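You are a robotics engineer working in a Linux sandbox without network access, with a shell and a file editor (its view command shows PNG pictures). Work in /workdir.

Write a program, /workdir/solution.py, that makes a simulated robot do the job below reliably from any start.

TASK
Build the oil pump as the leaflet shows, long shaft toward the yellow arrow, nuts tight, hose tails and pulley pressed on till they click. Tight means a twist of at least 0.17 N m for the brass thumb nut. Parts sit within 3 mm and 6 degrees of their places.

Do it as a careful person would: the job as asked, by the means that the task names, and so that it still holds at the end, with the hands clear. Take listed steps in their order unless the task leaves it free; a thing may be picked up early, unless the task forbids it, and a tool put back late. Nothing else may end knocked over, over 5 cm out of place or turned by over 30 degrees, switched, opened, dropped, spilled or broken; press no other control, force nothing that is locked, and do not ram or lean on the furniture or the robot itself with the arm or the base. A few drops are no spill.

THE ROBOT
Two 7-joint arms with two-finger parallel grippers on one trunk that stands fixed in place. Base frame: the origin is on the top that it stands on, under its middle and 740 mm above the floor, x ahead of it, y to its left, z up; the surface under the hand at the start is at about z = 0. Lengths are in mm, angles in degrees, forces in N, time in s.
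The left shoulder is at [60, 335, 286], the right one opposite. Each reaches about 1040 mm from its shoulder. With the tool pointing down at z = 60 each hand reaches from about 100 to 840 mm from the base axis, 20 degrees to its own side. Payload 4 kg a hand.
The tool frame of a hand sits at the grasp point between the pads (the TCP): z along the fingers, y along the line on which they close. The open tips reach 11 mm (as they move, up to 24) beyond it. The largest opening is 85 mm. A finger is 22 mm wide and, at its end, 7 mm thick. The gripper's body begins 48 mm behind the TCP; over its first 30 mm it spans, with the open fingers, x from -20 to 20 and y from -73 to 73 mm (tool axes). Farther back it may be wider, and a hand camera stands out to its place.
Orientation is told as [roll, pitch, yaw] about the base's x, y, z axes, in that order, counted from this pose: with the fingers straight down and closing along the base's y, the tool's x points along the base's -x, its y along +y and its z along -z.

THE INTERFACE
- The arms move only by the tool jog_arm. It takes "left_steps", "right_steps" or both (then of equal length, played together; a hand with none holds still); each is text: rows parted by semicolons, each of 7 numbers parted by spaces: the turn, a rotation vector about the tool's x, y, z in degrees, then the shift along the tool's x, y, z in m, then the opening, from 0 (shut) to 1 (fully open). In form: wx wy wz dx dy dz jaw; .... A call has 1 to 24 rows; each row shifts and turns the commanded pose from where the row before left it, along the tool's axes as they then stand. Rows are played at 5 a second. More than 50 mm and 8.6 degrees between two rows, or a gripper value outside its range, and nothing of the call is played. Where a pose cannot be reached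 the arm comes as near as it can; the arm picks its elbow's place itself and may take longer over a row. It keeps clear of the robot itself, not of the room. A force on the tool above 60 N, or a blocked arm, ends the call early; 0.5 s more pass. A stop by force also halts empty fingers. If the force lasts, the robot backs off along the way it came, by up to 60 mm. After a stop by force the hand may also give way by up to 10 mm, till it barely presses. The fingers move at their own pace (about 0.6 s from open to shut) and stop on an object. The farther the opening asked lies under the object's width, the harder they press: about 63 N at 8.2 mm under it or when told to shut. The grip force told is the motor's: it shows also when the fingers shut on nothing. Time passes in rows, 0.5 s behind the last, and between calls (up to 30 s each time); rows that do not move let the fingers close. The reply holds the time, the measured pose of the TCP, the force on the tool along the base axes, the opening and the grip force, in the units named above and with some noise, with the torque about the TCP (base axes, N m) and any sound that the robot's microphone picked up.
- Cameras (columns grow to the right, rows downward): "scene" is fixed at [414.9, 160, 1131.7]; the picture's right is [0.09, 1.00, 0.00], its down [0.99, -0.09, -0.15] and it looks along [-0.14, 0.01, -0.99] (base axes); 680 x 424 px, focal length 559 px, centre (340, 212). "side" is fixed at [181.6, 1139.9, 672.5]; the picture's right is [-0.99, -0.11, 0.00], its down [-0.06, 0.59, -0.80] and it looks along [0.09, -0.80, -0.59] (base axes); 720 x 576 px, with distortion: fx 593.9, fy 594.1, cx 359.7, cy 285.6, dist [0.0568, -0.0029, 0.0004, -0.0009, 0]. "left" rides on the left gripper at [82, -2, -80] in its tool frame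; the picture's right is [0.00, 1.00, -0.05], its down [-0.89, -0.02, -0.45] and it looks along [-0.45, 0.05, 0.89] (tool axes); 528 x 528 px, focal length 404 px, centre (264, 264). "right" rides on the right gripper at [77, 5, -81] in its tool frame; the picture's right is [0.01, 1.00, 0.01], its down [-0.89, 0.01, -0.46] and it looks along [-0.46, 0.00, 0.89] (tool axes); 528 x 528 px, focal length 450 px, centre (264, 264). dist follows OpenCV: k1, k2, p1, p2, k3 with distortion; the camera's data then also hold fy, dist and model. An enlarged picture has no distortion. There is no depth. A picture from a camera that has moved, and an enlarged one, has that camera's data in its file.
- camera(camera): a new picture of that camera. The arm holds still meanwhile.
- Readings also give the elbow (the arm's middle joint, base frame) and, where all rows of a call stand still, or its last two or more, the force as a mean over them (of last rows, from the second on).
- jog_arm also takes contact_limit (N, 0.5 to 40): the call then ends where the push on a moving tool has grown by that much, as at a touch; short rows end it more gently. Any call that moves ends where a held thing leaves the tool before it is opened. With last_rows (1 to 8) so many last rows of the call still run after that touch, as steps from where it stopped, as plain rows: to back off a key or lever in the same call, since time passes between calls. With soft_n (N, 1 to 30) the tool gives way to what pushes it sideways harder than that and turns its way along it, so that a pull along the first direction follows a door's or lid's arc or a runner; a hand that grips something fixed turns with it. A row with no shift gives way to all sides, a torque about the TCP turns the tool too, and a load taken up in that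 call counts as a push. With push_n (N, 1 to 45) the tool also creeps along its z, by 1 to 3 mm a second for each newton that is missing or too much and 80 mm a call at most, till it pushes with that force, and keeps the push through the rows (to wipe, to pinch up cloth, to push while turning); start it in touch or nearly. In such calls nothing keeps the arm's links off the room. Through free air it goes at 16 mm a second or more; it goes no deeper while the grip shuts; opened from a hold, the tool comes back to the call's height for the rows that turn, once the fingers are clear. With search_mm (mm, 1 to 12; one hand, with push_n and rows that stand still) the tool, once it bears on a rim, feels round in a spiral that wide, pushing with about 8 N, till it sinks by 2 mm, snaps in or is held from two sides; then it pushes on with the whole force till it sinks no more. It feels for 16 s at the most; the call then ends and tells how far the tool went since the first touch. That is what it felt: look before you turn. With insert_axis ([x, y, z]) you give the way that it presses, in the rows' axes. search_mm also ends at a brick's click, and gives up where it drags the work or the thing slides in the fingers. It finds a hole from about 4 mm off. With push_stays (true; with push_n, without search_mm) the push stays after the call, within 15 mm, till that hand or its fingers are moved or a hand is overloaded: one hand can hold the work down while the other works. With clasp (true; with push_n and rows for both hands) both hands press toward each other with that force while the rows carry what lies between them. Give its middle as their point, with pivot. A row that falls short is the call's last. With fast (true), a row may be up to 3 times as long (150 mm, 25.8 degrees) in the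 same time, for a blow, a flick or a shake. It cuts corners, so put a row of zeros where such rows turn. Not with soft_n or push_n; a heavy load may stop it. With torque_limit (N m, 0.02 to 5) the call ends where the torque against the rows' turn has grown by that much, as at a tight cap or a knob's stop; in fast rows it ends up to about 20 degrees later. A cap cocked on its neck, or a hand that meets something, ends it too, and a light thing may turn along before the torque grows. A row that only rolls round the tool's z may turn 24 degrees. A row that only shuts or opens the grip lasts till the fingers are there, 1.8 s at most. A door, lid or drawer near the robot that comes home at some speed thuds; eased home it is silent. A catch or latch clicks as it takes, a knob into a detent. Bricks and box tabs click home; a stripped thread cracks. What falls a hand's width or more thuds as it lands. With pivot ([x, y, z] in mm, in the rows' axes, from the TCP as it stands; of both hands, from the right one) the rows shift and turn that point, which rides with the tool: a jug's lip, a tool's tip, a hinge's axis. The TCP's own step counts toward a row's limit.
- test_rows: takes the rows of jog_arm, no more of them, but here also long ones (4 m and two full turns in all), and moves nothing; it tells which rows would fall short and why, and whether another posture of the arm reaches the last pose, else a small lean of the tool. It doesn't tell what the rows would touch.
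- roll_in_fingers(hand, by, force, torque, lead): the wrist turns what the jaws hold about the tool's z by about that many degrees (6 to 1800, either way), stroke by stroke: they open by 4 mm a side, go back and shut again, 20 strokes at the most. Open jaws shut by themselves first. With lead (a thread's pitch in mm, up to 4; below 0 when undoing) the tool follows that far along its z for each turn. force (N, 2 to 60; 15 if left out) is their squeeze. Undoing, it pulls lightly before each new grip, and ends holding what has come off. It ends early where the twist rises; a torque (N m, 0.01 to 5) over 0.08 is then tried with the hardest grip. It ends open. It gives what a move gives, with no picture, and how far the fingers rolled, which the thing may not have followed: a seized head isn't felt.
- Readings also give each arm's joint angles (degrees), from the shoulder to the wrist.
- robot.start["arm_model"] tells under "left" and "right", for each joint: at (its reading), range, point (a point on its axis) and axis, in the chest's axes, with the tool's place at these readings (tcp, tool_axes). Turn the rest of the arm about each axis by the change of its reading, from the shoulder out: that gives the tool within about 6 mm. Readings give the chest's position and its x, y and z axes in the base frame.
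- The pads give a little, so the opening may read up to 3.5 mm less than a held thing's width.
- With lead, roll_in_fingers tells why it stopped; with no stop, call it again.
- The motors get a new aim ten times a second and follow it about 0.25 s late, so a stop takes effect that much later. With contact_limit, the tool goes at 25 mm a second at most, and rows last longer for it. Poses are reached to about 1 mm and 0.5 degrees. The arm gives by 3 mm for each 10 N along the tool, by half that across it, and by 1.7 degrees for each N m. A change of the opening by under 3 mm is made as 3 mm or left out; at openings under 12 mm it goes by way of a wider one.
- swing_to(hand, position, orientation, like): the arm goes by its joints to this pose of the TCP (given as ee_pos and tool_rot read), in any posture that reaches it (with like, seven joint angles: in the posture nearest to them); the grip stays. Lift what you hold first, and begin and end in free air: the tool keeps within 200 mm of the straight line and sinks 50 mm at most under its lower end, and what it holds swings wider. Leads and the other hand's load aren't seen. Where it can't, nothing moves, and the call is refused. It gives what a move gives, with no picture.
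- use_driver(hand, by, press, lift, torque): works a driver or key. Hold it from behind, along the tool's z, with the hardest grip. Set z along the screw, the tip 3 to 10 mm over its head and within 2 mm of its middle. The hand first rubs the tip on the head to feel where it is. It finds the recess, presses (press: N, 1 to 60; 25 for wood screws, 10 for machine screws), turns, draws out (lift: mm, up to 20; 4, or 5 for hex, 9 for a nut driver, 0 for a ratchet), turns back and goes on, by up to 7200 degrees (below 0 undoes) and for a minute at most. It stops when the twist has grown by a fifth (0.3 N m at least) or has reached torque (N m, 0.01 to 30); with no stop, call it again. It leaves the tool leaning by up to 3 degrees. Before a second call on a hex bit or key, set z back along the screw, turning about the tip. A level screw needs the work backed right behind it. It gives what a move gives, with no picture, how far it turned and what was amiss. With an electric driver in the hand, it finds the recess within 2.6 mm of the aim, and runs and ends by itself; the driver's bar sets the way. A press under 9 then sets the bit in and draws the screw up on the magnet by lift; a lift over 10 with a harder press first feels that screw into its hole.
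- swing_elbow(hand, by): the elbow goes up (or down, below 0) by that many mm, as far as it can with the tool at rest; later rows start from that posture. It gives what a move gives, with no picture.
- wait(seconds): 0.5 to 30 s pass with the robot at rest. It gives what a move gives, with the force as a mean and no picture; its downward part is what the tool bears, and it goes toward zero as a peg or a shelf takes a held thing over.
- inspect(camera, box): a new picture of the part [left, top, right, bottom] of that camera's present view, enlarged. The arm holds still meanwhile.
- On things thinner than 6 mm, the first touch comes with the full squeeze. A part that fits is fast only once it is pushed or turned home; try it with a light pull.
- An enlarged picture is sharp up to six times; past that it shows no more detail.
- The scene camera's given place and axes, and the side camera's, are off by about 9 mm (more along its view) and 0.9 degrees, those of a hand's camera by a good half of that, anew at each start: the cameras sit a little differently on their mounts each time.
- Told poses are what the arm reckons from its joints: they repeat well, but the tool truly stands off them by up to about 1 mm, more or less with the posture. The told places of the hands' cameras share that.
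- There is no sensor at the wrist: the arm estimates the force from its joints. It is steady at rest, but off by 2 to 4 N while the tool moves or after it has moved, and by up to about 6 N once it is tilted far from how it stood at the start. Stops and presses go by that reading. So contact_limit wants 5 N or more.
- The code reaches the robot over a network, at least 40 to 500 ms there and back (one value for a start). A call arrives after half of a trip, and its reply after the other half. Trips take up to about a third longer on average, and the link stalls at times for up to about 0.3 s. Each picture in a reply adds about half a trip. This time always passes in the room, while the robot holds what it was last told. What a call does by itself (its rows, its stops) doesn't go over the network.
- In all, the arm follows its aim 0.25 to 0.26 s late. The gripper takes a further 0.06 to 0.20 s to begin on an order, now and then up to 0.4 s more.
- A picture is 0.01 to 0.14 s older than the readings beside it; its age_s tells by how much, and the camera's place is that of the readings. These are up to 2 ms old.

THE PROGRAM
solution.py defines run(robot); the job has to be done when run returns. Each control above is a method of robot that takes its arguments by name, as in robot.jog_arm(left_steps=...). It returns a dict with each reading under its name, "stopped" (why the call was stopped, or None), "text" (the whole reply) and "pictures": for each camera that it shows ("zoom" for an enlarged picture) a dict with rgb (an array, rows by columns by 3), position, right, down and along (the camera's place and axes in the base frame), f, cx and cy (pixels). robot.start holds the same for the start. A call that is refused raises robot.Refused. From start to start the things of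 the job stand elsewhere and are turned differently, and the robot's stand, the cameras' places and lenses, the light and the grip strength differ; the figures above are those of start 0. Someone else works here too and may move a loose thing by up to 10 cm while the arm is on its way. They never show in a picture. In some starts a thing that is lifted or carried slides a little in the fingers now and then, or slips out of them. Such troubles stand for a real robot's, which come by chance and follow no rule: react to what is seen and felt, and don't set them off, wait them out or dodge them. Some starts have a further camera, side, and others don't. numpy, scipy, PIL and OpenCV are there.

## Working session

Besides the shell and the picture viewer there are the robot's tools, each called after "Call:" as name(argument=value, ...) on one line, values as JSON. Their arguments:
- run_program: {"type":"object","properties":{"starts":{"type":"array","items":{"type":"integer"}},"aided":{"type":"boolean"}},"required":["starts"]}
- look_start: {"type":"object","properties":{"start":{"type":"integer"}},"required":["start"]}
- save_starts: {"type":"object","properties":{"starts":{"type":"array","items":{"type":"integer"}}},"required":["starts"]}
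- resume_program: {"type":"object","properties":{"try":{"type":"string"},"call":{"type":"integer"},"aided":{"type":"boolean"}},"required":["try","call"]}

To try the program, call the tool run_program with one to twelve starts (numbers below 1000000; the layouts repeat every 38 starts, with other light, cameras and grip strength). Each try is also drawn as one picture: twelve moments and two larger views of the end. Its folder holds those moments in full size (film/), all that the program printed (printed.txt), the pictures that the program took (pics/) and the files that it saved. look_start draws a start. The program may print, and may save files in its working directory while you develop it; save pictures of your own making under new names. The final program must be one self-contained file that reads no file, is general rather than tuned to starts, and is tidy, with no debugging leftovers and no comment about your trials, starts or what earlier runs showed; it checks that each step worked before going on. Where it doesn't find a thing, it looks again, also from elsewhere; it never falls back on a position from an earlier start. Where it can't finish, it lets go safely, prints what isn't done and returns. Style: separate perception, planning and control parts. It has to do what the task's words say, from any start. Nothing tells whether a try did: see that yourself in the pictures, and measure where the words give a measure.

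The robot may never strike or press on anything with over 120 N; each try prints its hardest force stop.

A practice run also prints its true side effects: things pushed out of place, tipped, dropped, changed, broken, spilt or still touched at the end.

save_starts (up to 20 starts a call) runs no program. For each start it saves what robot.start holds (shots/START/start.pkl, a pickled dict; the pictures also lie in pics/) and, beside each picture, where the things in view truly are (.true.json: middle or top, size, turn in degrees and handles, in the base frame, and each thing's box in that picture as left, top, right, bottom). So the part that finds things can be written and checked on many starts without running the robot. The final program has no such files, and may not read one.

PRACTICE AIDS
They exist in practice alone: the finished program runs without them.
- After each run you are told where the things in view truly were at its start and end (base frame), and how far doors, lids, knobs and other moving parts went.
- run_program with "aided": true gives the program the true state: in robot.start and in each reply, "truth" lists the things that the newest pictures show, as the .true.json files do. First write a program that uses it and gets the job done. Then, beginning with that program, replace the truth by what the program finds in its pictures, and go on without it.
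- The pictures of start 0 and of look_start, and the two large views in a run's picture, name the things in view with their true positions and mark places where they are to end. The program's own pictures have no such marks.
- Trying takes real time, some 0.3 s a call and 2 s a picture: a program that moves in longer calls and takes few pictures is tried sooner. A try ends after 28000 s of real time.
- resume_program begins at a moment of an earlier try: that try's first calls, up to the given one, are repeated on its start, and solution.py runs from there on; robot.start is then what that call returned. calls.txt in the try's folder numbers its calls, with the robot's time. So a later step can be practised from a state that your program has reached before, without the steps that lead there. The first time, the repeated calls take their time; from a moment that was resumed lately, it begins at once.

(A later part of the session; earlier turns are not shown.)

Call:
run_program(starts=[0,1,4,10])

```text
start 0: the program ran to its end; ended at 1388 s after 440 calls; force stops 0; side effects: none; picture: runs/014_start0/film.png
truly, at the start (base frame, mm): gear case middle [236.0, 511.0, 9.0], turned 77.0 degrees; pump cover middle [427.0, 705.0, 12.0], turned 178.0 degrees; long shaft gear middle [203.0, 253.0, 41.0], turned -104.0 degrees; short shaft gear middle [460.0, 197.0, 22.0], turned 170.0 degrees; bronze bush middle [463.0, 261.0, 6.0], turned 67.0 degrees; dowel pin middle [183.0, -30.0, 25.0], turned -155.0 degrees; bronze bush middle [241.0, -139.0, 6.0], turned 43.0 degrees; dowel pin middle [209.0, -64.0, 25.0], turned 145.0 degrees; hose tail middle [361.0, -103.0, 8.0], turned 176.0 degrees; hose tail middle [418.0, 295.0, 8.0], turned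 66.0 degrees; brass thumb nut middle [393.0, 534.0, 10.0], turned 127.0 degrees; brass thumb nut middle [275.0, 712.0, 10.0], turned -44.0 degrees; brass thumb nut middle [345.0, 394.0, 10.0], turned -16.0 degrees; brass thumb nut middle [357.0, 457.0, 10.0], turned -18.0 degrees; belt pulley middle [392.0, 90.0, 7.0], turned -16.0 degrees; oil pump leaflet middle [621.0, 132.0, 129.0], turned -102.0 degrees
truly, at the end (base frame, mm): gear case middle [329.0, 269.0, 42.0], turned 83.0 degrees; pump cover middle [329.0, 269.0, 64.0], turned -97.0 degrees; long shaft gear middle [331.0, 286.0, 61.0], turned -80.0 degrees; short shaft gear middle [327.0, 252.0, 42.0], turned -168.0 degrees; bronze bush middle [331.0, 286.0, 25.0], turned 9.0 degrees; dowel pin middle [323.0, 220.0, 39.0], turned -153.0 degrees; bronze bush middle [327.0, 252.0, 25.0], turned 35.0 degrees; dowel pin middle [335.0, 318.0, 39.0], turned 167.0 degrees; hose tail middle [299.0, 273.0, 74.0], turned -98.0 degrees; hose tail middle [359.0, 265.0, 74.0], turned -112.0 degrees; brass thumb nut middle [302.0, 320.0, 71.0], turned -97.0 degrees; brass thumb nut middle [355.0, 218.0, 71.0], turned 120.0 degrees; brass thumb nut middle [291.0, 226.0, 71.0], turned 60.0 degrees; brass thumb nut middle [366.0, 312.0, 71.0], turned -137.0 degrees; belt pulley middle [331.0, 286.0, 98.0], turned -9.0 degrees; jerrycan cap middle [527.0, -323.0, 190.0], turned -59.0 degrees
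The oil pump is built.

start 1: the program ran to its end; ended at 740 s after 303 calls; force stops 0; side effects: none; picture: runs/014_start1/film.png
truly, at the start (base frame, mm): gear case middle [518.0, 339.0, 5.0], turned 137.0 degrees; pump cover middle [188.0, 490.0, 8.0], turned 35.0 degrees; long shaft gear middle [265.0, -326.0, 36.0], turned 128.0 degrees; short shaft gear middle [380.0, -342.0, 17.0], turned -168.0 degrees; bronze bush middle [153.0, -259.0, 2.0], turned -65.0 degrees; dowel pin middle [345.0, -171.0, 21.0], turned -88.0 degrees; bronze bush middle [211.0, -201.0, 2.0], turned -2.0 degrees; dowel pin middle [349.0, -213.0, 21.0], turned -42.0 degrees; hose tail middle [181.0, 37.0, 3.0], turned -59.0 degrees; hose tail middle [461.0, -132.0, 3.0], turned 90.0 degrees; brass thumb nut middle [422.0, 84.0, 5.0], turned -144.0 degrees; brass thumb nut middle [253.0, 161.0, 5.0], turned -177.0 degrees; brass thumb nut middle [208.0, 156.0, 5.0], turned -131.0 degrees; brass thumb nut middle [377.0, 380.0, 5.0], turned -5.0 degrees; belt pulley middle [151.0, -86.0, 3.0], turned 58.0 degrees; jerrycan cap middle [535.0, -462.0, 186.0], turned -111.0 degrees
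truly, at the end (base frame, mm): gear case middle [518.0, 339.0, 5.0], turned 137.0 degrees; pump cover middle [188.0, 490.0, 8.0], turned 35.0 degrees; long shaft gear middle [265.0, -326.0, 36.0], turned 128.0 degrees; short shaft gear middle [380.0, -342.0, 17.0], turned -168.0 degrees; bronze bush middle [318.0, 82.0, 21.0], turned -127.0 degrees; dowel pin middle [361.0, 259.0, 0.0], turned -30.0 degrees; bronze bush middle [321.0, 116.0, 21.0], turned 10.0 degrees; dowel pin middle [325.0, -126.0, 17.0], turned 129.0 degrees; hose tail middle [181.0, 37.0, 3.0], turned -59.0 degrees; hose tail middle [461.0, -132.0, 3.0], turned 90.0 degrees; brass thumb nut middle [422.0, 84.0, 5.0], turned -144.0 degrees; brass thumb nut middle [253.0, 161.0, 5.0], turned -177.0 degrees; brass thumb nut middle [208.0, 156.0, 5.0], turned -131.0 degrees; brass thumb nut middle [377.0, 380.0, 5.0], turned -5.0 degrees; belt pulley middle [151.0, -86.0, 3.0], turned 58.0 degrees; jerrycan cap middle [535.0, -462.0, 186.0], turned -111.0 degrees
Trying again: the dowel pin did not go home.
Trying again: the dowel pin did not go home.
Trying again: the dowel pin did not go home.
Trying again: the dowel pin was not where it had been.
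Trying again: the dowel pin was not where it had been.
Trying again: the dowel pin was not gripped.
Trying again: the dowel pin was not where it had been.
Trying again: the dowel pin slipped out of the fingers.
Stopped: the dowel pin slipped out of the fingers 13

start 4: the program ran to its end; ended at 841 s after 519 calls; force stops 0; side effects: none; picture: runs/014_start4/film.png
truly, at the start (base frame, mm): gear case middle [251.0, 408.0, 9.0], turned -106.0 degrees; pump cover middle [578.0, 235.0, 12.0], turned -35.0 degrees; long shaft gear middle [302.0, -102.0, 41.0], turned -95.0 degrees; short shaft gear middle [172.0, -294.0, 22.0], turned -98.0 degrees; bronze bush middle [442.0, -46.0, 6.0], turned 124.0 degrees; dowel pin middle [259.0, -296.0, 25.0], turned -97.0 degrees; bronze bush middle [396.0, -199.0, 6.0], turned -12.0 degrees; dowel pin middle [254.0, -339.0, 25.0], turned -97.0 degrees; hose tail middle [161.0, -146.0, 7.0], turned 139.0 degrees; hose tail middle [428.0, -330.0, 7.0], turned 161.0 degrees; brass thumb nut middle [417.0, 452.0, 9.0], turned 162.0 degrees; brass thumb nut middle [426.0, 129.0, 9.0], turned 92.0 degrees; brass thumb nut middle [268.0, 235.0, 9.0], turned -17.0 degrees; brass thumb nut middle [187.0, 81.0, 9.0], turned 16.0 degrees; belt pulley middle [417.0, -137.0, 7.0], turned 8.0 degrees; oil pump leaflet middle [610.0, -101.0, 141.0], turned -94.0 degrees
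truly, at the end (base frame, mm): gear case middle [251.0, 408.0, 9.0], turned -106.0 degrees; pump cover middle [578.0, 235.0, 12.0], turned -35.0 degrees; long shaft gear middle [302.0, -102.0, 41.0], turned -95.0 degrees; short shaft gear middle [172.0, -294.0, 22.0], turned -98.0 degrees; bronze bush middle [312.0, -6.0, 25.0], turned -165.0 degrees; dowel pin middle [610.0, 442.0, 4.0], turned -90.0 degrees; bronze bush middle [315.0, 29.0, 25.0], turned 57.0 degrees; dowel pin middle [317.0, 61.0, 39.0], turned -56.0 degrees; hose tail middle [161.0, -146.0, 7.0], turned 139.0 degrees; hose tail middle [428.0, -330.0, 7.0], turned 161.0 degrees; brass thumb nut middle [417.0, 452.0, 9.0], turned 162.0 degrees; brass thumb nut middle [426.0, 129.0, 9.0], turned 92.0 degrees; brass thumb nut middle [268.0, 235.0, 9.0], turned -17.0 degrees; brass thumb nut middle [187.0, 81.0, 9.0], turned 16.0 degrees; belt pulley middle [417.0, -137.0, 7.0], turned 8.0 degrees; jerrycan cap middle [588.0, -601.0, 189.0], turned -74.0 degrees
Trying again: the bronze bush slipped out of the fingers.
Trying again: the bronze bush did not go home.
Trying again: the dowel pin did not go home.
Trying again: the dowel pin was not where it had been.
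Trying again: the right hand did not get where it was sent.
Trying again: the dowel pin was not where it had been.
Trying again: no hand could bring the dowel pin to its place.
Trying again: no hand could bring the dowel pin to its place.
Trying again: no hand could bring the dowel pin to its place.
Trying again: no hand could bring the dowel pin to its place.
Trying again: no hand could bring the dowel pin to its place.
Stopped: no hand could bring the dowel pin to its place 12

start 10: the program ran to its end; ended at 1504 s after 531 calls; force stops 0; side effects: none; picture: runs/014_start10/film.png
truly, at the start (base frame, mm): gear case middle [207.0, 719.0, 1.0], turned 98.0 degrees; pump cover middle [260.0, 501.0, 3.0], turned -68.0 degrees; long shaft gear middle [87.0, 242.0, 33.0], turned 13.0 degrees; short shaft gear middle [86.0, 73.0, 13.0], turned -162.0 degrees; bronze bush middle [378.0, 269.0, -3.0], turned 120.0 degrees; dowel pin middle [237.0, -51.0, 17.0], turned -90.0 degrees; bronze bush middle [352.0, -112.0, -3.0], turned 100.0 degrees; dowel pin middle [237.0, -96.0, 17.0], turned -90.0 degrees; hose tail middle [92.0, -69.0, -1.0], turned -88.0 degrees; hose tail middle [373.0, 142.0, -1.0], turned -61.0 degrees; brass thumb nut middle [18.0, 465.0, 1.0], turned -143.0 degrees; brass thumb nut middle [434.0, 542.0, 1.0], turned -2.0 degrees; brass thumb nut middle [331.0, 648.0, 1.0], turned 134.0 degrees; brass thumb nut middle [368.0, 332.0, 1.0], turned 144.0 degrees; belt pulley middle [404.0, 32.0, -2.0], turned 145.0 degrees; parts block middle [261.0, -6.0, -1.0], turned -90.0 degrees
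truly, at the end (base frame, mm): gear case middle [269.0, 248.0, 34.0], turned -88.0 degrees; pump cover middle [269.0, 248.0, 57.0], turned -88.0 degrees; long shaft gear middle [268.0, 267.0, 54.0], turned 76.0 degrees; short shaft gear middle [270.0, 231.0, 34.0], turned -125.0 degrees; bronze bush middle [268.0, 266.0, 17.0], turned 123.0 degrees; dowel pin middle [267.0, 300.0, 31.0], turned -87.0 degrees; bronze bush middle [269.0, 231.0, 17.0], turned -164.0 degrees; dowel pin middle [271.0, 197.0, 31.0], turned -118.0 degrees; hose tail middle [301.0, 250.0, 67.0], turned -101.0 degrees; hose tail middle [238.0, 247.0, 67.0], turned -57.0 degrees; brass thumb nut middle [237.0, 198.0, 65.0], turned 156.0 degrees; brass thumb nut middle [234.0, 297.0, 65.0], turned -158.0 degrees; brass thumb nut middle [305.0, 200.0, 65.0], turned -7.0 degrees; brass thumb nut middle [301.0, 299.0, 65.0], turned 123.0 degrees; belt pulley middle [268.0, 267.0, 93.0], turned 163.0 degrees; jerrycan cap middle [606.0, -332.0, 180.0], turned -68.0 degrees
Trying again: the gear case was not gripped.
Trying again: the left hand did not get where it was sent.
The oil pump is built.
```

```bash
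cd /workdir && cat src/15_parts.py src/50_plan.py
```

```text
# The pump's frame: origin in the middle of the base's top face, x toward the yellow arrow.
# A loose part's frame: origin in the middle of its underside, z up as it sits in the pump.
SHAFTS = ((18, 0), (-18, 0))
DOWELS = ((52, 0), (-52, 0))
STUDS = ((50, 34), (-50, -34), (50, -34), (-50, 34))
PORTS = ((0, 32), (0, -32))
BASE_HEIGHT, PLATE_HEIGHT, STUD_TOP = 33.0, 6.0, 41.0
CASE_TOP, COVER_TOP, PORT_TOP = 20.0, 30.0, 33.0
GEARS, TOOTH_PITCH = ("long gear", "short gear"), 36.0
BLOCK_HEIGHT, BLOCK_SOCKET = 18.0, 13.0


def arrow_shape():
    shape, plate = Shape(4.0), PLATE_HEIGHT - BASE_HEIGHT
    corners = np.array([(67.6, 0, plate), (98.7, -18.5, plate), (98.7, 18.5, plate)])
    shape.prism(corners, plate + 1.8)
    shape.loop(corners + 1.8 * Z)
    return shape


def bolts_shape():
    """The base's studs, and the bolts that hold its plate down."""
    shape, plate = Shape(4.0), PLATE_HEIGHT - BASE_HEIGHT
    for at in STUDS:
        shape.revolve([(3, 0), (3, STUD_TOP - 1)], at, rings=False)
        shape.ring(2, STUD_TOP, at)
        bolt = np.sign(at) * (90, 43)
        shape.ring(8.55, plate + 2.8, bolt)
        shape.prism(circle(8.5, plate, bolt, 12), plate + 2.8)
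        shape.prism(circle(6, plate, bolt, 12), plate + 7)
    return shape


def base_shape():
    shape, plate = Shape(4.0), PLATE_HEIGHT - BASE_HEIGHT
    shape.prism(rectangle(105, 58, -BASE_HEIGHT), plate)
    shape.loop(rectangle(105, 58, plate))
    shape.prism(rectangle(61, 45, plate, 8), 0)
    shape.loop(rectangle(61.1, 45.1, 0, 8))
    for radius, places in ((10.15, SHAFTS), (5.05, DOWELS)):
        for at in places:
            shape.ring(radius, 0, at)
    shape.include(arrow_shape(), pose())
    shape.include(bolts_shape(), pose())
    return shape


def block_shape():
    shape = Shape(5.0)
    shape.prism(rectangle(115, 52, 0), BLOCK_HEIGHT)
    shape.loop(rectangle(115, 52, BLOCK_HEIGHT))
    shape.loop(rectangle(115, 52, 0))
    return shape


def turned_shape(profile, bore=None):
    shape = Shape()
    shape.revolve(profile)
    for _, z in (profile[0], profile[-1]) if bore else ():
        shape.ring(bore, z)
    return shape


def gear_shape(upper_shaft):
    shape, bottom, top = Shape(), 13.0, 32.85
    shape.revolve([(4.8, 0), (6, 1.2), (6, bottom)])
    shape.revolve([(13.6, bottom), (13.6, top)], rings=False)
    shape.revolve([(6, top)] + upper_shaft)
    face = np.array([(13.5, -1.58, 0), (17, -1.97, 0), (19.2, -1.32, 0), (21.14, 0, 0)])
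    flank = np.array([(13.2, -2.33, 0), (17, -2.72, 0), (19.4, -2.07, 0), (21.6, -0.7, 0)])
    face, flank = np.vstack([face, face[-2::-1] * (1, -1, 1)]), np.vstack([flank, flank[::-1] * (1, -1, 1)])
    for z in (bottom, top):
        shape.ring(13.6, z, keep=lambda p: abs(wrap(heading(p.T), TOOTH_PITCH)) > 10)
    for angle in np.arange(0, 360, TOOTH_PITCH):
        spin = turn(Z, angle).T
        shape.prism(flank @ spin + Z * (bottom + 1), top - 1)
        for z in (bottom, top):
            shape.line(*(face @ spin + Z * z))
        for corner in flank[3:5] @ spin:
            shape.line(corner + Z * (bottom + 1), corner + Z * (top - 1))
    return shape


def flange_shape(height):
    """The outline and the holes that the case and the cover share."""
    shape = Shape(4.0)
    shape.prism(rectangle(61, 45, 0, 8), height)
    for z in (0, height):
        shape.loop(rectangle(61, 45, z, 8))
        for radius, places in ((3.65, STUDS), (5.2, DOWELS)):
            for at in places:
                shape.ring(radius, z, at)
    return shape


def case_shape():
    shape = flange_shape(CASE_TOP)
    slot = np.array([(7.1, 21, 0), (7.1, 35.3, 0), (2.9, 39.2, 0), (-2.9, 39.2, 0), (-7.1, 35.3, 0), (-7.1, 21, 0)])
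    for z, side in itertools.product((0, CASE_TOP), (1, -1)):
        shape.ring(22.75, z, (18 * side, 0), keep=lambda p: p[:, 0] * side > 7.5)
        shape.line(*(slot * side + Z * z))
    return shape


def cover_shape():
    shape = flange_shape(10)
    for at in SHAFTS:
        shape.revolve([(12.9, 10), (12.9, 25), (12.1, 25.8)], at)
        shape.ring(6.4, 0, at)
    shape.ring(6.4, 25.8, SHAFTS[0])
    for at in PORTS:
        shape.revolve([(10.4, 10), (10.4, 12.6)], at)
        shape.ring(6.4, 13, at)
    return shape


def tail_shape():
    shape = Shape()
    shape.revolve([(4.2, 0), (5.5, 1.45), (5.5, 4.05), (5.5, 5.95), (5.5, 11)])
    hexagon = circle(17 / np.sqrt(3), 11, count=6) @ turn(Z, 30).T
    shape.prism(hexagon, 20)
    shape.loop(hexagon)
    shape.loop(hexagon + Z * 9)
    for corner in hexagon:
        shape.line(corner, corner + Z * 9)
    shape.revolve([(5.12, 20)] + [(r, z) for z in (24.9, 30.9, 36.9) for r in (5.12, 6.47)] + [(5.12, 42.4)])
    return shape


SHAPES = {
    "base": base_shape(),
    "arrow": arrow_shape(),
    "bolts": bolts_shape(),
    "block": block_shape(),
    "bush": turned_shape([(9.2, 0), (10, 0.8), (10, 13.1), (9.2, 13.9)], bore=7.0),
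    "dowel": turned_shape([(3.7, 0), (5, 1.3), (5, 40.7), (3.7, 42)]),
    "case": case_shape(),
    "long gear": gear_shape([(6, 73.45), (5.55, 73.9), (4, 73.9), (4, 84.9), (2.9, 86)]),
    "short gear": gear_shape([(6, 44.7), (4.8, 45.9)]),
    "cover": cover_shape(),
    "nut": turned_shape([(7.25, 0), (7.8, 0.55), (7.8, 9.7), (12.5, 9.7), (12.5, 20.05), (11.65, 20.9)], bore=4.1),
    "hose tail": tail_shape(),
    "pulley": turned_shape([(24, 0), (24, 3), (17.5, 7), (17.5, 9), (24, 13), (24, 16)], bore=4.2),
}


@dataclass(frozen=True)
class Pinch:
    """A place to grip, in the part's frame.  The fingers stay above `floor`."""
    point: tuple
    width: float
    floor: float
    across: tuple = None      # the closing direction; None on a round part
    most_tilt: float = 60.0
    shoulder: float = 0.0     # radius of what sticks out under the floor
    surcharge: float = 0.0


@dataclass(frozen=True)
class Part:
    name: str
    period: float             # turn about its axis after which it is the same; 0 if round
    reversible: bool          # the same upside down
    pinches: tuple
    places: tuple             # where it goes in the pump
    home: float               # height of its underside when it is seated
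    mouth: float              # and when it first meets what guides it
    crowns: tuple             # points on its top to press on, in its own frame
    fit: str                  # "loose", "tight", "snap" or "thread"

    @property
    def release(self):
        """The height down to which the fingers can take it."""
        return max(self.home, 1 - self.pinches[0].floor)


CASE_WALLS = tuple([Pinch((x, y, 12), 25.1, 4, (0, 1, 0), 15) for x in (18, -18) for y in (32.45, -32.45)]
                   + [Pinch((x, 0, 12), 23.1, 4, (1, 0, 0), 15) for x in (49.45, -49.45)])

# In the leaflet's order.
PARTS = {
    "bush": Part("bronze bush", 0, True, (Pinch((0, 0, 11.5), 20, 7),),
                 SHAFTS, -13.9, 0, ((0, 0, 13.9),), "tight"),
    "dowel": Part("dowel pin", 0, True, (Pinch((0, 0, 33), 10, 24),),
                  DOWELS, -14, 0, ((0, 0, 42),), "tight"),
    "case": Part("gear case", 180, True, CASE_WALLS,
                 ((0, 0),), 0, STUD_TOP, ((20, 32, 20), (-20, -32, 20)), "loose"),
    "long gear": Part("long shaft gear", TOOTH_PITCH, False,
                      (Pinch((0, 0, 48), 12, 37, shoulder=22), Pinch((0, 0, 64), 12, 37, shoulder=22, surcharge=10)),
                      SHAFTS[:1], -13, CASE_TOP - 13, ((0, 0, 86),), "loose"),
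    "short gear": Part("short shaft gear", TOOTH_PITCH, True, (Pinch((0, 0, 41), 12, 34.5, shoulder=22),),
                       SHAFTS[1:], -13, CASE_TOP - 13, ((0, 0, 45.9),), "loose"),
    "cover": Part("pump cover", 360, False,
                  (Pinch((0, 0, 19), 61.8, 12, (1, 0, 0), 45, 45), Pinch((-18, 0, 20), 25.8, 14, (0, 1, 0), 30, 60, 40)),
                  ((0, 0),), CASE_TOP, 73, ((-18, 0, 25.8),), "loose"),
    "nut": Part("brass thumb nut", 0, False, (Pinch((0, 0, 16), 25, 9),),
                STUDS, COVER_TOP, STUD_TOP, ((0, 0, 20.9),), "thread"),
    "hose tail": Part("hose tail", 60, False,
                      (Pinch((0, 0, 34), 12.9, 21, shoulder=10),
                       Pinch((0, 0, 15.5), 18.5, -np.inf, most_tilt=40, surcharge=30),
                       Pinch((0, 0, 3.5), 18.5, -np.inf, most_tilt=10, surcharge=60)),
                      PORTS, PORT_TOP - 11, PORT_TOP, ((0, 0, 42.4),), "snap"),
    "pulley": Part("belt pulley", 0, True, (Pinch((0, 0, 8), 48, 1),),
                   SHAFTS[:1], 61, 73, ((0, 0, 16),), "snap"),
}

# The tilts at which things come to rest.
USUAL_TILTS = dict.fromkeys(["block", *PARTS], (0,)) | {"hose tail": (96,)}
ODD_TILTS = {"bush": (90,), "dowel": (90,), "long gear": (40, 90, 108), "short gear": (40, 90), "cover": (180,),
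             "nut": (63, 90, 180), "hose tail": (0, 72), "pulley": (90,)}

WIDEST = 85.0
PAD_HALF, PAD_CORNER = 11.0, 4.0


def fingertip(opening):
    """How far the fingertips reach beyond the TCP: they swing on parallel links."""
    return np.sqrt(57.15 ** 2 - (opening / 2 - 4.9) ** 2) - 32


@functools.cache
def gripper_shape(opening, whole):
    """The fingers and their links in the tool frame; the whole hand has its body and cameras too."""
    shape, tip, inner = Shape(6.0), fingertip(opening), opening / 2
    boxes = []
    if whole:
        shape.solid(rectangle(20, max(66, inner + 34), tip - 86), rectangle(20, inner + 34, tip - 50))
        shape.loop(rectangle(20, inner + 34, tip - 50))
        boxes = [(0, 0, 20, max(66, inner + 34), -95, tip - 86), (0, 0, 42, 42, -200, -80), (-44, 0, 12, 17, -126, -82),
                 (82, 0, 22, 21, -120, -74), (40, 0, 40, 45, -180, -130)]
    for side in (1, -1):
        for half, thick, low, high in ((PAD_HALF, 7, 0, 6.5), (PAD_HALF, 13.5, 6.5, 40), (14, 32, 40, 60)):
            boxes.append((0, side * (inner + thick / 2), half, thick / 2, tip - high, tip - low))
    for x, y, half_x, half_y, back, front in boxes:
        shape.prism(rectangle(half_x, half_y, back) + (x, y, 0), front)
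        shape.loop(rectangle(half_x, half_y, front) + (x, y, 0))
    return shape


def gripper(tool, opening, whole=True):
    return Body("gripper", tool, shape=gripper_shape(round(opening), whole))


def pads_shape(opening):
    """The edges of the finger pads that a hand's own camera sees."""
    shape, tip = Shape(0.7), fingertip(opening)
    for side in (1, -1):
        face, rubber, back = side * (opening / 2 + np.array([0, 1.55, 6.6]))
        shape.prism(rectangle(PAD_HALF, 3.3, tip - 38) + Y * (face + back) / 2, tip - PAD_CORNER)
        for x, y in ((PAD_HALF, face), (PAD_HALF, rubber), (PAD_HALF, back), (-PAD_HALF, face)):
            shape.line((x, y, tip - 34), (x, y, tip - 5))
        shape.line((10.28, face, tip - 1.71), (10.28, back, tip - 1.71))
        shape.line((PAD_HALF, back, tip - 38), (PAD_HALF, face, tip - 38), (-PAD_HALF, face, tip - 38))
    return shape


def mast():
    """The foot and the pole of the robot's camera mast."""
    foot, pole = Shape(), Shape(10.0)
    foot.revolve([(54, -12), (54, 6), (49, 6), (49, 55), (35, 62), (35, 84)])
    foot.prism(rectangle(96, 26, 84) - 28 * X, 110)
    foot.loop(rectangle(96, 26, 110) - 28 * X)
    pole.solid(circle(20, 110, (-12, 0), 8), circle(20, 850, (-160, 0), 8))
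    pole.line((8, 0, 110), (-140, 0, 850))
    return [Body("robot", pose(), shape=shape) for shape in (foot, pole)]


def column(shoulder):
    """The part of an arm that stands still."""
    shape = Shape()
    shape.prism(rectangle(52, 52, -12), 3)
    shape.revolve([(48, 3), (48, 60), (48, 120), (50, 180), (62, 240), (62, 335)])
    return Body("robot", pose(shoulder * (1, 1, 0)), shape=shape)


class Scene:
    """What is known of the bench: the pump as built so far, the loose parts and the rest."""

    def __init__(self, pump, shoulders):
        self.pump = pump
        self.mast = mast()
        self.fixed = self.mast + [column(shoulder) for shoulder in shoulders]
        self.relief = Relief(pump.middle)
        self.loose = []
        self.upset = set()    # kinds of which one may have fallen over
        self.doubts = []      # places where a part was expected and not got
        self.fitted = {}      # (kind, place): pose in the pump's nominal frame

    @property
    def bench(self):
        return self.pump.world((0, 0, -BASE_HEIGHT))[2]

    def anchor(self, frame):
        """Puts the pump at this pose, and what lies on the bench at the height that goes with it."""
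        for body in self.loose:
            body.pose = shifted(body.pose, Z * (frame[2, 3] - self.pump.pose[2, 3]))
        self.pump = self.pump.at(frame)

    def bodies(self, but=None):
        return [body for body in [self.pump] + self.fixed + self.loose if body is not but]

    def seat(self, kind, place, height=None, yaw=0.0):
        """A part at its place in the pump, seated or with its underside at another nominal height."""
        height = PARTS[kind].home if height is None else height
        rotation = self.pump.pose[:3, :3] @ turn(Z * yaw)
        return Body(kind, pose(self.pump.world((*place, height)), rotation), self.pump.scale)

    def built(self):
        return [self.seat(kind, place, yaw=heading(frame[:, 0])) for (kind, place), frame in self.fitted.items()]

    def lacks(self, kind):
        """How many things of a kind are still about on the bench."""
        return 1 if kind == "block" else sum((kind, place) not in self.fitted for place in PARTS[kind].places)

    def doubted(self, body):
        return sum(np.linalg.norm(body.middle - place) < 15 for place in self.doubts)

    def knows_all(self, kind):
        return sum(body.kind == kind and self.doubted(body) < 2 for body in self.loose) >= self.lacks(kind)

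    def ground_along(self, view, pixel):
        """Where a small thing seen at this pixel rests: on the pump, the block or the bench."""
        carriers = [self.pump] + [body for body in self.loose if body.kind == "block"]
        for height in (COVER_TOP + BASE_HEIGHT, CASE_TOP + BASE_HEIGHT, BASE_HEIGHT, BLOCK_HEIGHT, PLATE_HEIGHT):
            z = self.bench + height * self.pump.scale
            probes = view.at_height(pixel, z + 10) - np.outer((11, 8.5), Z)
            if any(under < 0 < over for under, over in (body.distance(probes) for body in carriers)):
                return view.at_height(pixel, z)
        return view.at_height(pixel, self.bench)

    def yaw_of(self, body):
        return heading(body.pose[:, 0]) - heading(self.pump.pose[:, 0])

    def build_in(self, kind, place, body):
        self.fitted[kind, place] = pose((*place, PARTS[kind].home), turn(Z * self.yaw_of(body)))
        shape = base_shape()
        for (name, _), frame in self.fitted.items():
            shape.include(SHAPES[name], frame)
        self.pump = Body("base", self.pump.pose, self.pump.scale, shape=shape)

    def clearance(self, tool, opening, but=None, enough=12.0):
        """The room round the hand at this pose, up to `enough`."""
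        hand = gripper(tool, opening)
< truncated lines 344-409 >
..., 0) + level(azimuth) * radius + Z * 370
        tool = pose(place, turn(Z * (azimuth + 180 + spin)) @ TOOL_DOWN)
        joints = kinematics.posture(tool)
        room = arm_gap(swept_spheres(kinematics, [joints]), busy)
        away = np.linalg.norm((place - scene.pump.middle)[:2])
        options.append((3 * scene.crowding(kinematics, joints) + 6 * max(0.0, 60 - room) - 0.15 * min(room, 250)
                        - 0.05 * min(away, 400) - 0.03 * min(kinematics.trespass(tool), 800)
                        + abs(joints - arm.joints).max() / 15, tool))
    return plan_route(scene, arm, min(options, key=rating)[1], scene.bench + 225)


def plan_vantage(scene, arm, target, distance, points, weights):
    """(merit, tool pose) of the arm's best place for seeing weighted points round a target."""
    leans = [turn(level(angle) * tilt) for tilt in (20, 38) for angle in range(0, 360, 45)]
    chosen = (-np.inf, None)
    for lean, yaw in itertools.product([np.eye(3)] + leans, range(0, 360, 30)):
        rotation = lean @ turn(Z * yaw) @ TOOL_DOWN
        lens = arm.lens.seen_from(pose(target - distance * rotation[:, 2], rotation @ turn(X * -6)))
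        tool = lens.pose @ inverse(arm.mount)
        joints = arm.kinematics.posture(tool)
        if arm.kinematics.margin(joints) < 3 or tool[2, 3] < scene.bench + 150:
            continue
        steep = unit(lens.eye - points)[:, 2] ** 2
        merit = (100 * (weights * steep) @ lens.shows(lens.project(points), 35) / weights.sum()
                 - arm.reluctance(tool) - angle_between(tool[:3, 2], -Z) / 20 - trespass_cost(arm.kinematics, tool))
        if merit > chosen[0]:
            crowding = scene.crowding(arm.kinematics, joints)
            merit -= 2 * crowding if crowding < 25 else np.inf
        if merit > chosen[0] and scene.clearance(tool, WIDEST, enough=40.0) > 39:
            chosen = (merit, tool)
    return chosen


def calibration_poses(scene, kinematics, apart):
    """Tool poses that show the pump's base from three sides, so many degrees apart."""
    centre = scene.pump.pose[:3, 3]
    azimuth, poses = heading(centre - kinematics.shoulder), []
    for spin, distance in ((-apart, 140), (0, 190), (apart, 140)):
        rotations = [turn(level(azimuth + 90) * lean) @ turn(Z * (azimuth + 180 + spin)) @ TOOL_DOWN
                     for lean in range(-40, 41, 5)]
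        poses.append(min((pose(centre - distance * rotation[:, 2], rotation) for rotation in rotations),
                         key=lambda tool: reach_cost(kinematics, tool)
                         + scene.crowding(kinematics, kinematics.posture(tool))))
    return poses


def plan_touch(scene, arm, points, opening):
    """(cost, tool pose) of the arm's best way to lay its fingertips on one of these points of the pump."""
    tip, options = fingertip(opening), []
    for point, spin, lean in itertools.product(points, range(0, 360, 30), range(-40, 41, 10)):
        rotation = turn(Z * (heading(point - arm.kinematics.shoulder) + spin)) @ TOOL_DOWN @ turn(Y * lean)
        corner = (-np.sign(rotation[2, 0].round(3)) * (PAD_HALF - PAD_CORNER), 0, tip - PAD_CORNER)
        tool = pose(point + PAD_CORNER * Z - rotation @ corner, rotation)
        options.append((reach_cost(arm.kinematics, tool) + arm.reluctance(tool) + abs(lean) / 2, tool))
    chosen = (np.inf, None)
    for cost, tool in sorted(options, key=rating):
        if cost + room_cost(9) >= chosen[0]:
            break
        cost += room_cost(scene.clearance(shifted(tool, 8 * Z), opening) - 3) + crowding_cost(scene, arm, tool)
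        chosen = min(chosen, (cost, tool), key=rating)
    return chosen


def pad_reach(direction, tip):
    """How far a pad reaches from the TCP along a direction in the tool's frame."""
    return (PAD_HALF - PAD_CORNER) * abs(direction[0]) + (tip - PAD_CORNER) * direction[2] + PAD_CORNER


def pinch_pose(body, pinch, rotation, support, aside):
    """The tool pose with this rotation that gets most of the pads on the pinch, and how many mm that is.

    `aside` is the range of the pinch's distance from the pads' middle line.
    """
    tip, point = fingertip(pinch.width * body.scale), body.world(pinch.point)
    x, depth = np.meshgrid(np.arange(aside[0], aside[1] + 0.1, 0.5), np.arange(2, 12, 0.25))
    spots = np.stack([x, 0 * x, tip - depth], -1)
    purchase = np.minimum(PAD_HALF - abs(x), depth) + 0.02 * (depth - abs(x))
    limits = [(-Z, point[2] - support - 1.2 - (pinch.width / 2 + 10) * abs(rotation[2, 1]))]
    beneath = 90 - angle_between(body.axis, rotation[:, 2])
    if beneath < 5 or pinch.shoulder:
        overhang = pinch.shoulder * np.tan(np.radians(np.clip(beneath, 0, 80)))
        limits.append((-body.axis, (pinch.point[2] - pinch.floor - overhang) * body.scale))
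    for direction, room in limits:
        direction = direction @ rotation
        purchase[pad_reach(direction, tip) - spots @ direction > room] = 0
    spot = np.unravel_index(purchase.argmax(), purchase.shape)
    return pose(point - rotation @ spots[spot], rotation), purchase[spot]


def pinch_poses(body, aside, dearest):
    """(tool pose, width, cost) of the ways to take a loose part, up to a surcharge."""
    support = body.skin[:, 2].min()
    for pinch in PARTS[body.kind].pinches:
        cants = (0, -5, 5, -10, 10)
        if pinch.across:
            closings = [side * body.pose[:3, :3] @ pinch.across for side in (1, -1)]
        elif abs(body.axis[2]) > 0.98:
            closings, cants = unit(np.cross(body.axis, level(np.arange(0, 360, 15)))), (0,)
        else:
            closings = [side * unit(np.cross(body.axis, Z)) for side in (1, -1)]
        for closing, cant in itertools.product(closings, cants):
            across = unit(np.cross(closing, -Z))
            upright = np.column_stack([across, closing, np.cross(across, closing)])
            lean = np.degrees(np.arctan2(-body.axis @ across, -body.axis @ upright[:, 2]))
            canted = turn(across if pinch.across else body.axis, cant) @ upright
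            cost = pinch.surcharge + abs(cant) * (8 if pinch.across else 3)
            for tilt in np.arange(-60, 61, 15) + wrap(lean, 15):
                if abs(tilt) < pinch.most_tilt + 1 and cost <= dearest:
                    tool, purchase = pinch_pose(body, pinch, canted @ turn(Y * tilt), support, aside)
                    if purchase > 2.4:
                        yield tool, pinch.width * body.scale, cost + 3 * max(0.0, 6 - purchase)


def reach_cost(kinematics, tool):
    """How awkward a tool pose, and the way down to it, is for an arm."""
    margin = min(kinematics.margin(kinematics.posture(shifted(tool, offset)))
                 for offset in (0 * Z, HOVER * Z, -HOVER * tool[:3, 2]))
    if margin < 0:
        return np.inf
    tilt = angle_between(tool[:3, 2], -Z)
    return (0.5 * max(0.0, 25 - margin) + tilt / 3 + tilt ** 2 / 150 + 6 * max(0.0, tilt - 61)
            + trespass_cost(kinematics, tool))


def trespass_cost(kinematics, tool):
    distance = kinematics.trespass(tool)
    return np.inf if distance < 150 else max(0.0, 300 - distance) / 10


def room_cost(room):
    return np.inf if room < 0.5 else 40 / room


def crowding_cost(scene, arm, tool):
    crowding = scene.crowding(arm.kinematics, arm.kinematics.posture(tool))
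    return crowding / 3 + crowding ** 2 / 100


def hovering(tool):
    return tool @ pose(-HOVER * Z)


@dataclass
class Grasp:
    cost: float
    arm: object = None
    body: Body = None
    tool: np.ndarray = None   # the tool's pose when it grips
    width: float = 0.0
    opening: float = WIDEST
    direct: bool = False      # whether it leads to the part's seat


def carried_over(tool, planned, seen):
    """A tool pose on a part, moved to where the part is now seen; only a flange's turn about its axis counts."""
    rotation = seen.pose[:3, :3] @ planned.pose[:3, :3].T
    if PARTS[seen.kind].period < 180:
        rotation = turn_onto(planned.axis, seen.axis)
    return pose(seen.pose[:3, 3], rotation) @ shifted(tool, -planned.pose[:3, 3])


class GraspPlanner:
    """Chooses how to take one loose part, and where to put it: on its seat, or first elsewhere on the bench.

    A choice of goals is a function of the part and the tool's pose on it.  It gives pairs of
    the part at a goal and a function that tells the cost of what then remains to be done.
    """

    def __init__(self, scene, arms, moving, place):
        self.scene, self.arms, self.moving, self.place = scene, arms, moving, place
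        self.part = PARTS[moving.kind]
        self.most_skew = 4 if self.part.fit == "thread" else 80      # of the fingers against the part's axis
        self._release_costs, self._onward_costs = {}, {}

    def seat_goals(self, body, tool):
        if angle_between(tool[:3, 2], -body.axis) > self.most_skew:
            return []
        if self.part.period >= 180:
            yaws = np.arange(0, 360, self.part.period)
        else:
            yaws = np.arange(0, 360, 15) - heading(body.pose[:3, :3].T @ tool[:3, 1])
        return [(self.scene.seat(body.kind, self.place, self.part.release, yaw), float) for yaw in yaws]

    def bench_goals(self, body, tool):
        known = np.array(USUAL_TILTS[body.kind] + ODD_TILTS.get(body.kind, ()))
        now = known[abs(known - angle_between(self.moving.axis, Z)).argmin()]
        tilts = {*USUAL_TILTS[body.kind], now} | ({90} & set(known) if now == 180 else set())
        roll = 90 - heading(body.pose[:3, :3].T @ tool[:3, 1])
        goals = []
        for spot, tilt, yaw, side in itertools.product(self.spots, tilts, range(0, 360, 30), (0, 180)):
            goal = body.at(pose(spot, turn(Z * yaw) @ turn(Y * tilt) @ turn(Z * (roll + side))))
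            goal = resting(goal.at(shifted(goal.pose, spot - goal.middle)), self.scene.bench)
            key = (*spot, tilt, yaw if tilt % 180 else (yaw + roll + side) // 45 if self.part.period >= 180 else 0)
            goals.append((goal, functools.partial(self.onward_cost, goal, key)))
        return goals

    def spots(self):
        """Free places on the bench: one handy for each arm, and two for both."""
        scene, relief, spots = self.scene, self.scene.relief, []
        room = ndimage.distance_transform_edt(relief.bare)[relief.bare] * relief.CELL
        points = relief.grid.points(scene.bench)[relief.bare]
        for body in scene.bodies(self.moving):
            room = np.minimum(room, body.distance(points + 4 * Z))
        room -= self.moving.reach
        cost = np.where(room > 15, 2500 / np.clip(room, 15, 110), np.inf)
        for end in (self.moving.middle, scene.pump.middle):
            cost += np.linalg.norm(points - end, axis=1) / 60
        for arms in [[arm] for arm in self.arms] + [self.arms] * 2:
            stretch = [abs(np.linalg.norm((points - arm.kinematics.shoulder)[:, :2], axis=1) - 480) for arm in arms]
            choice = (cost + (np.max(stretch, axis=0) / 35) ** 2).argmin()
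            if np.isfinite(cost[choice]):
                spots.append(points[choice])
                cost[np.linalg.norm(points - points[choice], axis=1) < 70] = np.inf
        return spots

    def onward_cost(self, goal, key):
        """The cost of seating the part from a place on the bench; high, and more for more tilt, if it cannot be."""
        if key not in self._onward_costs:
            self._onward_costs[key] = min(self.grasp(goal, self.seat_goals).cost, 300 + 3 * angle_between(goal.axis, Z))
        return self._onward_costs[key]

    def release_cost(self, arm, tool, width):
        key = (arm.hand, *np.rint(tool[:3, 3] / 2), *np.rint(tool[:3, :3].ravel() * 20))
        if key not in self._release_costs:
            spin = arm.kinematics.posture(tool)[6] * arm.kinematics.signs[6]
            cost = reach_cost(arm.kinematics, tool) + arm.distrust(tool)
            cost += abs(spin + STROKE / 2) / 8 if self.part.fit == "thread" else abs(spin) / 40
            if np.isfinite(cost):
                cost += room_cost(self.scene.clearance(shifted(tool, 4 * Z), width + 8, self.moving, 4.0))
                cost += crowding_cost(self.scene, arm, tool)
            self._release_costs[key] = cost
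        return self._release_costs[key]

    def destination(self, arm, body, tool, width, goals):
        """(cost, goal) of the best goal for a part held in this way."""
        hold, chosen = inverse(body.pose) @ tool, (np.inf, None)
        for goal, onward in goals(body, tool):
            cost = self.release_cost(arm, goal.pose @ hold, width)
            if cost < chosen[0]:
                chosen = min(chosen, (cost + onward(), goal), key=rating)
        return chosen

    def approach(self, tool, width):
        """(cost, opening) of the best way for the fingers to get round the part."""
        options = []
        for slack, dearer in ((7, 0), (4, 3), (2, 12)):
            opening = min(WIDEST, width + 2 * slack)
            swept = tool @ pose(Z * (fingertip(width) - fingertip(opening)))
            options.append((room_cost(self.scene.clearance(swept, opening, self.moving)) + dearer, opening))
            if options[0][0] < room_cost(6):
                break
        return min(options)

    def grasp(self, body, goals):
        """The best grasp that takes the part to one of the goals; its cost is infinite if there is none."""
        ways = [body]
        if self.part.reversible:
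            ways = [way for way in (body, overturned(body, X)) if way.axis[2] > -0.3]
        chosen, at_present = Grasp(np.inf), body is self.moving
        least = room_cost(4) if goals == self.seat_goals else 85 if body.kind == "hose tail" else 20
        for aside, dearer in (((-9, 9), 0), ((-9, -6), 12), ((6, 9), 12)):
            if dearer and (chosen.cost < least + 50 or not at_present):
                break
            options = [Grasp(cost + dearer + reach_cost(arm.kinematics, tool) + arm.reluctance(tool), arm, way, tool, width)
                       for way in ways for tool, width, cost in pinch_poses(way, aside, 100 * at_present)
                       for arm in self.arms]
            for grasp in sorted(options, key=lambda option: option.cost):
                if grasp.cost + room_cost(12) + least >= chosen.cost:
                    break
                if goals == self.seat_goals and angle_between(grasp.tool[:3, 2], -grasp.body.axis) > self.most_skew:
                    continue
                extra, grasp.opening = self.approach(grasp.tool, grasp.width)
                grasp.cost += extra + max(crowding_cost(self.scene, grasp.arm, tool)
                                          for tool in (grasp.tool, hovering(grasp.tool)))
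                if grasp.cost + least < chosen.cost:
                    grasp.cost += self.destination(grasp.arm, grasp.body, grasp.tool, grasp.width, goals)[0]
                    chosen = min(chosen, grasp, key=lambda option: option.cost)
        chosen.direct = goals == self.seat_goals
        return chosen
```

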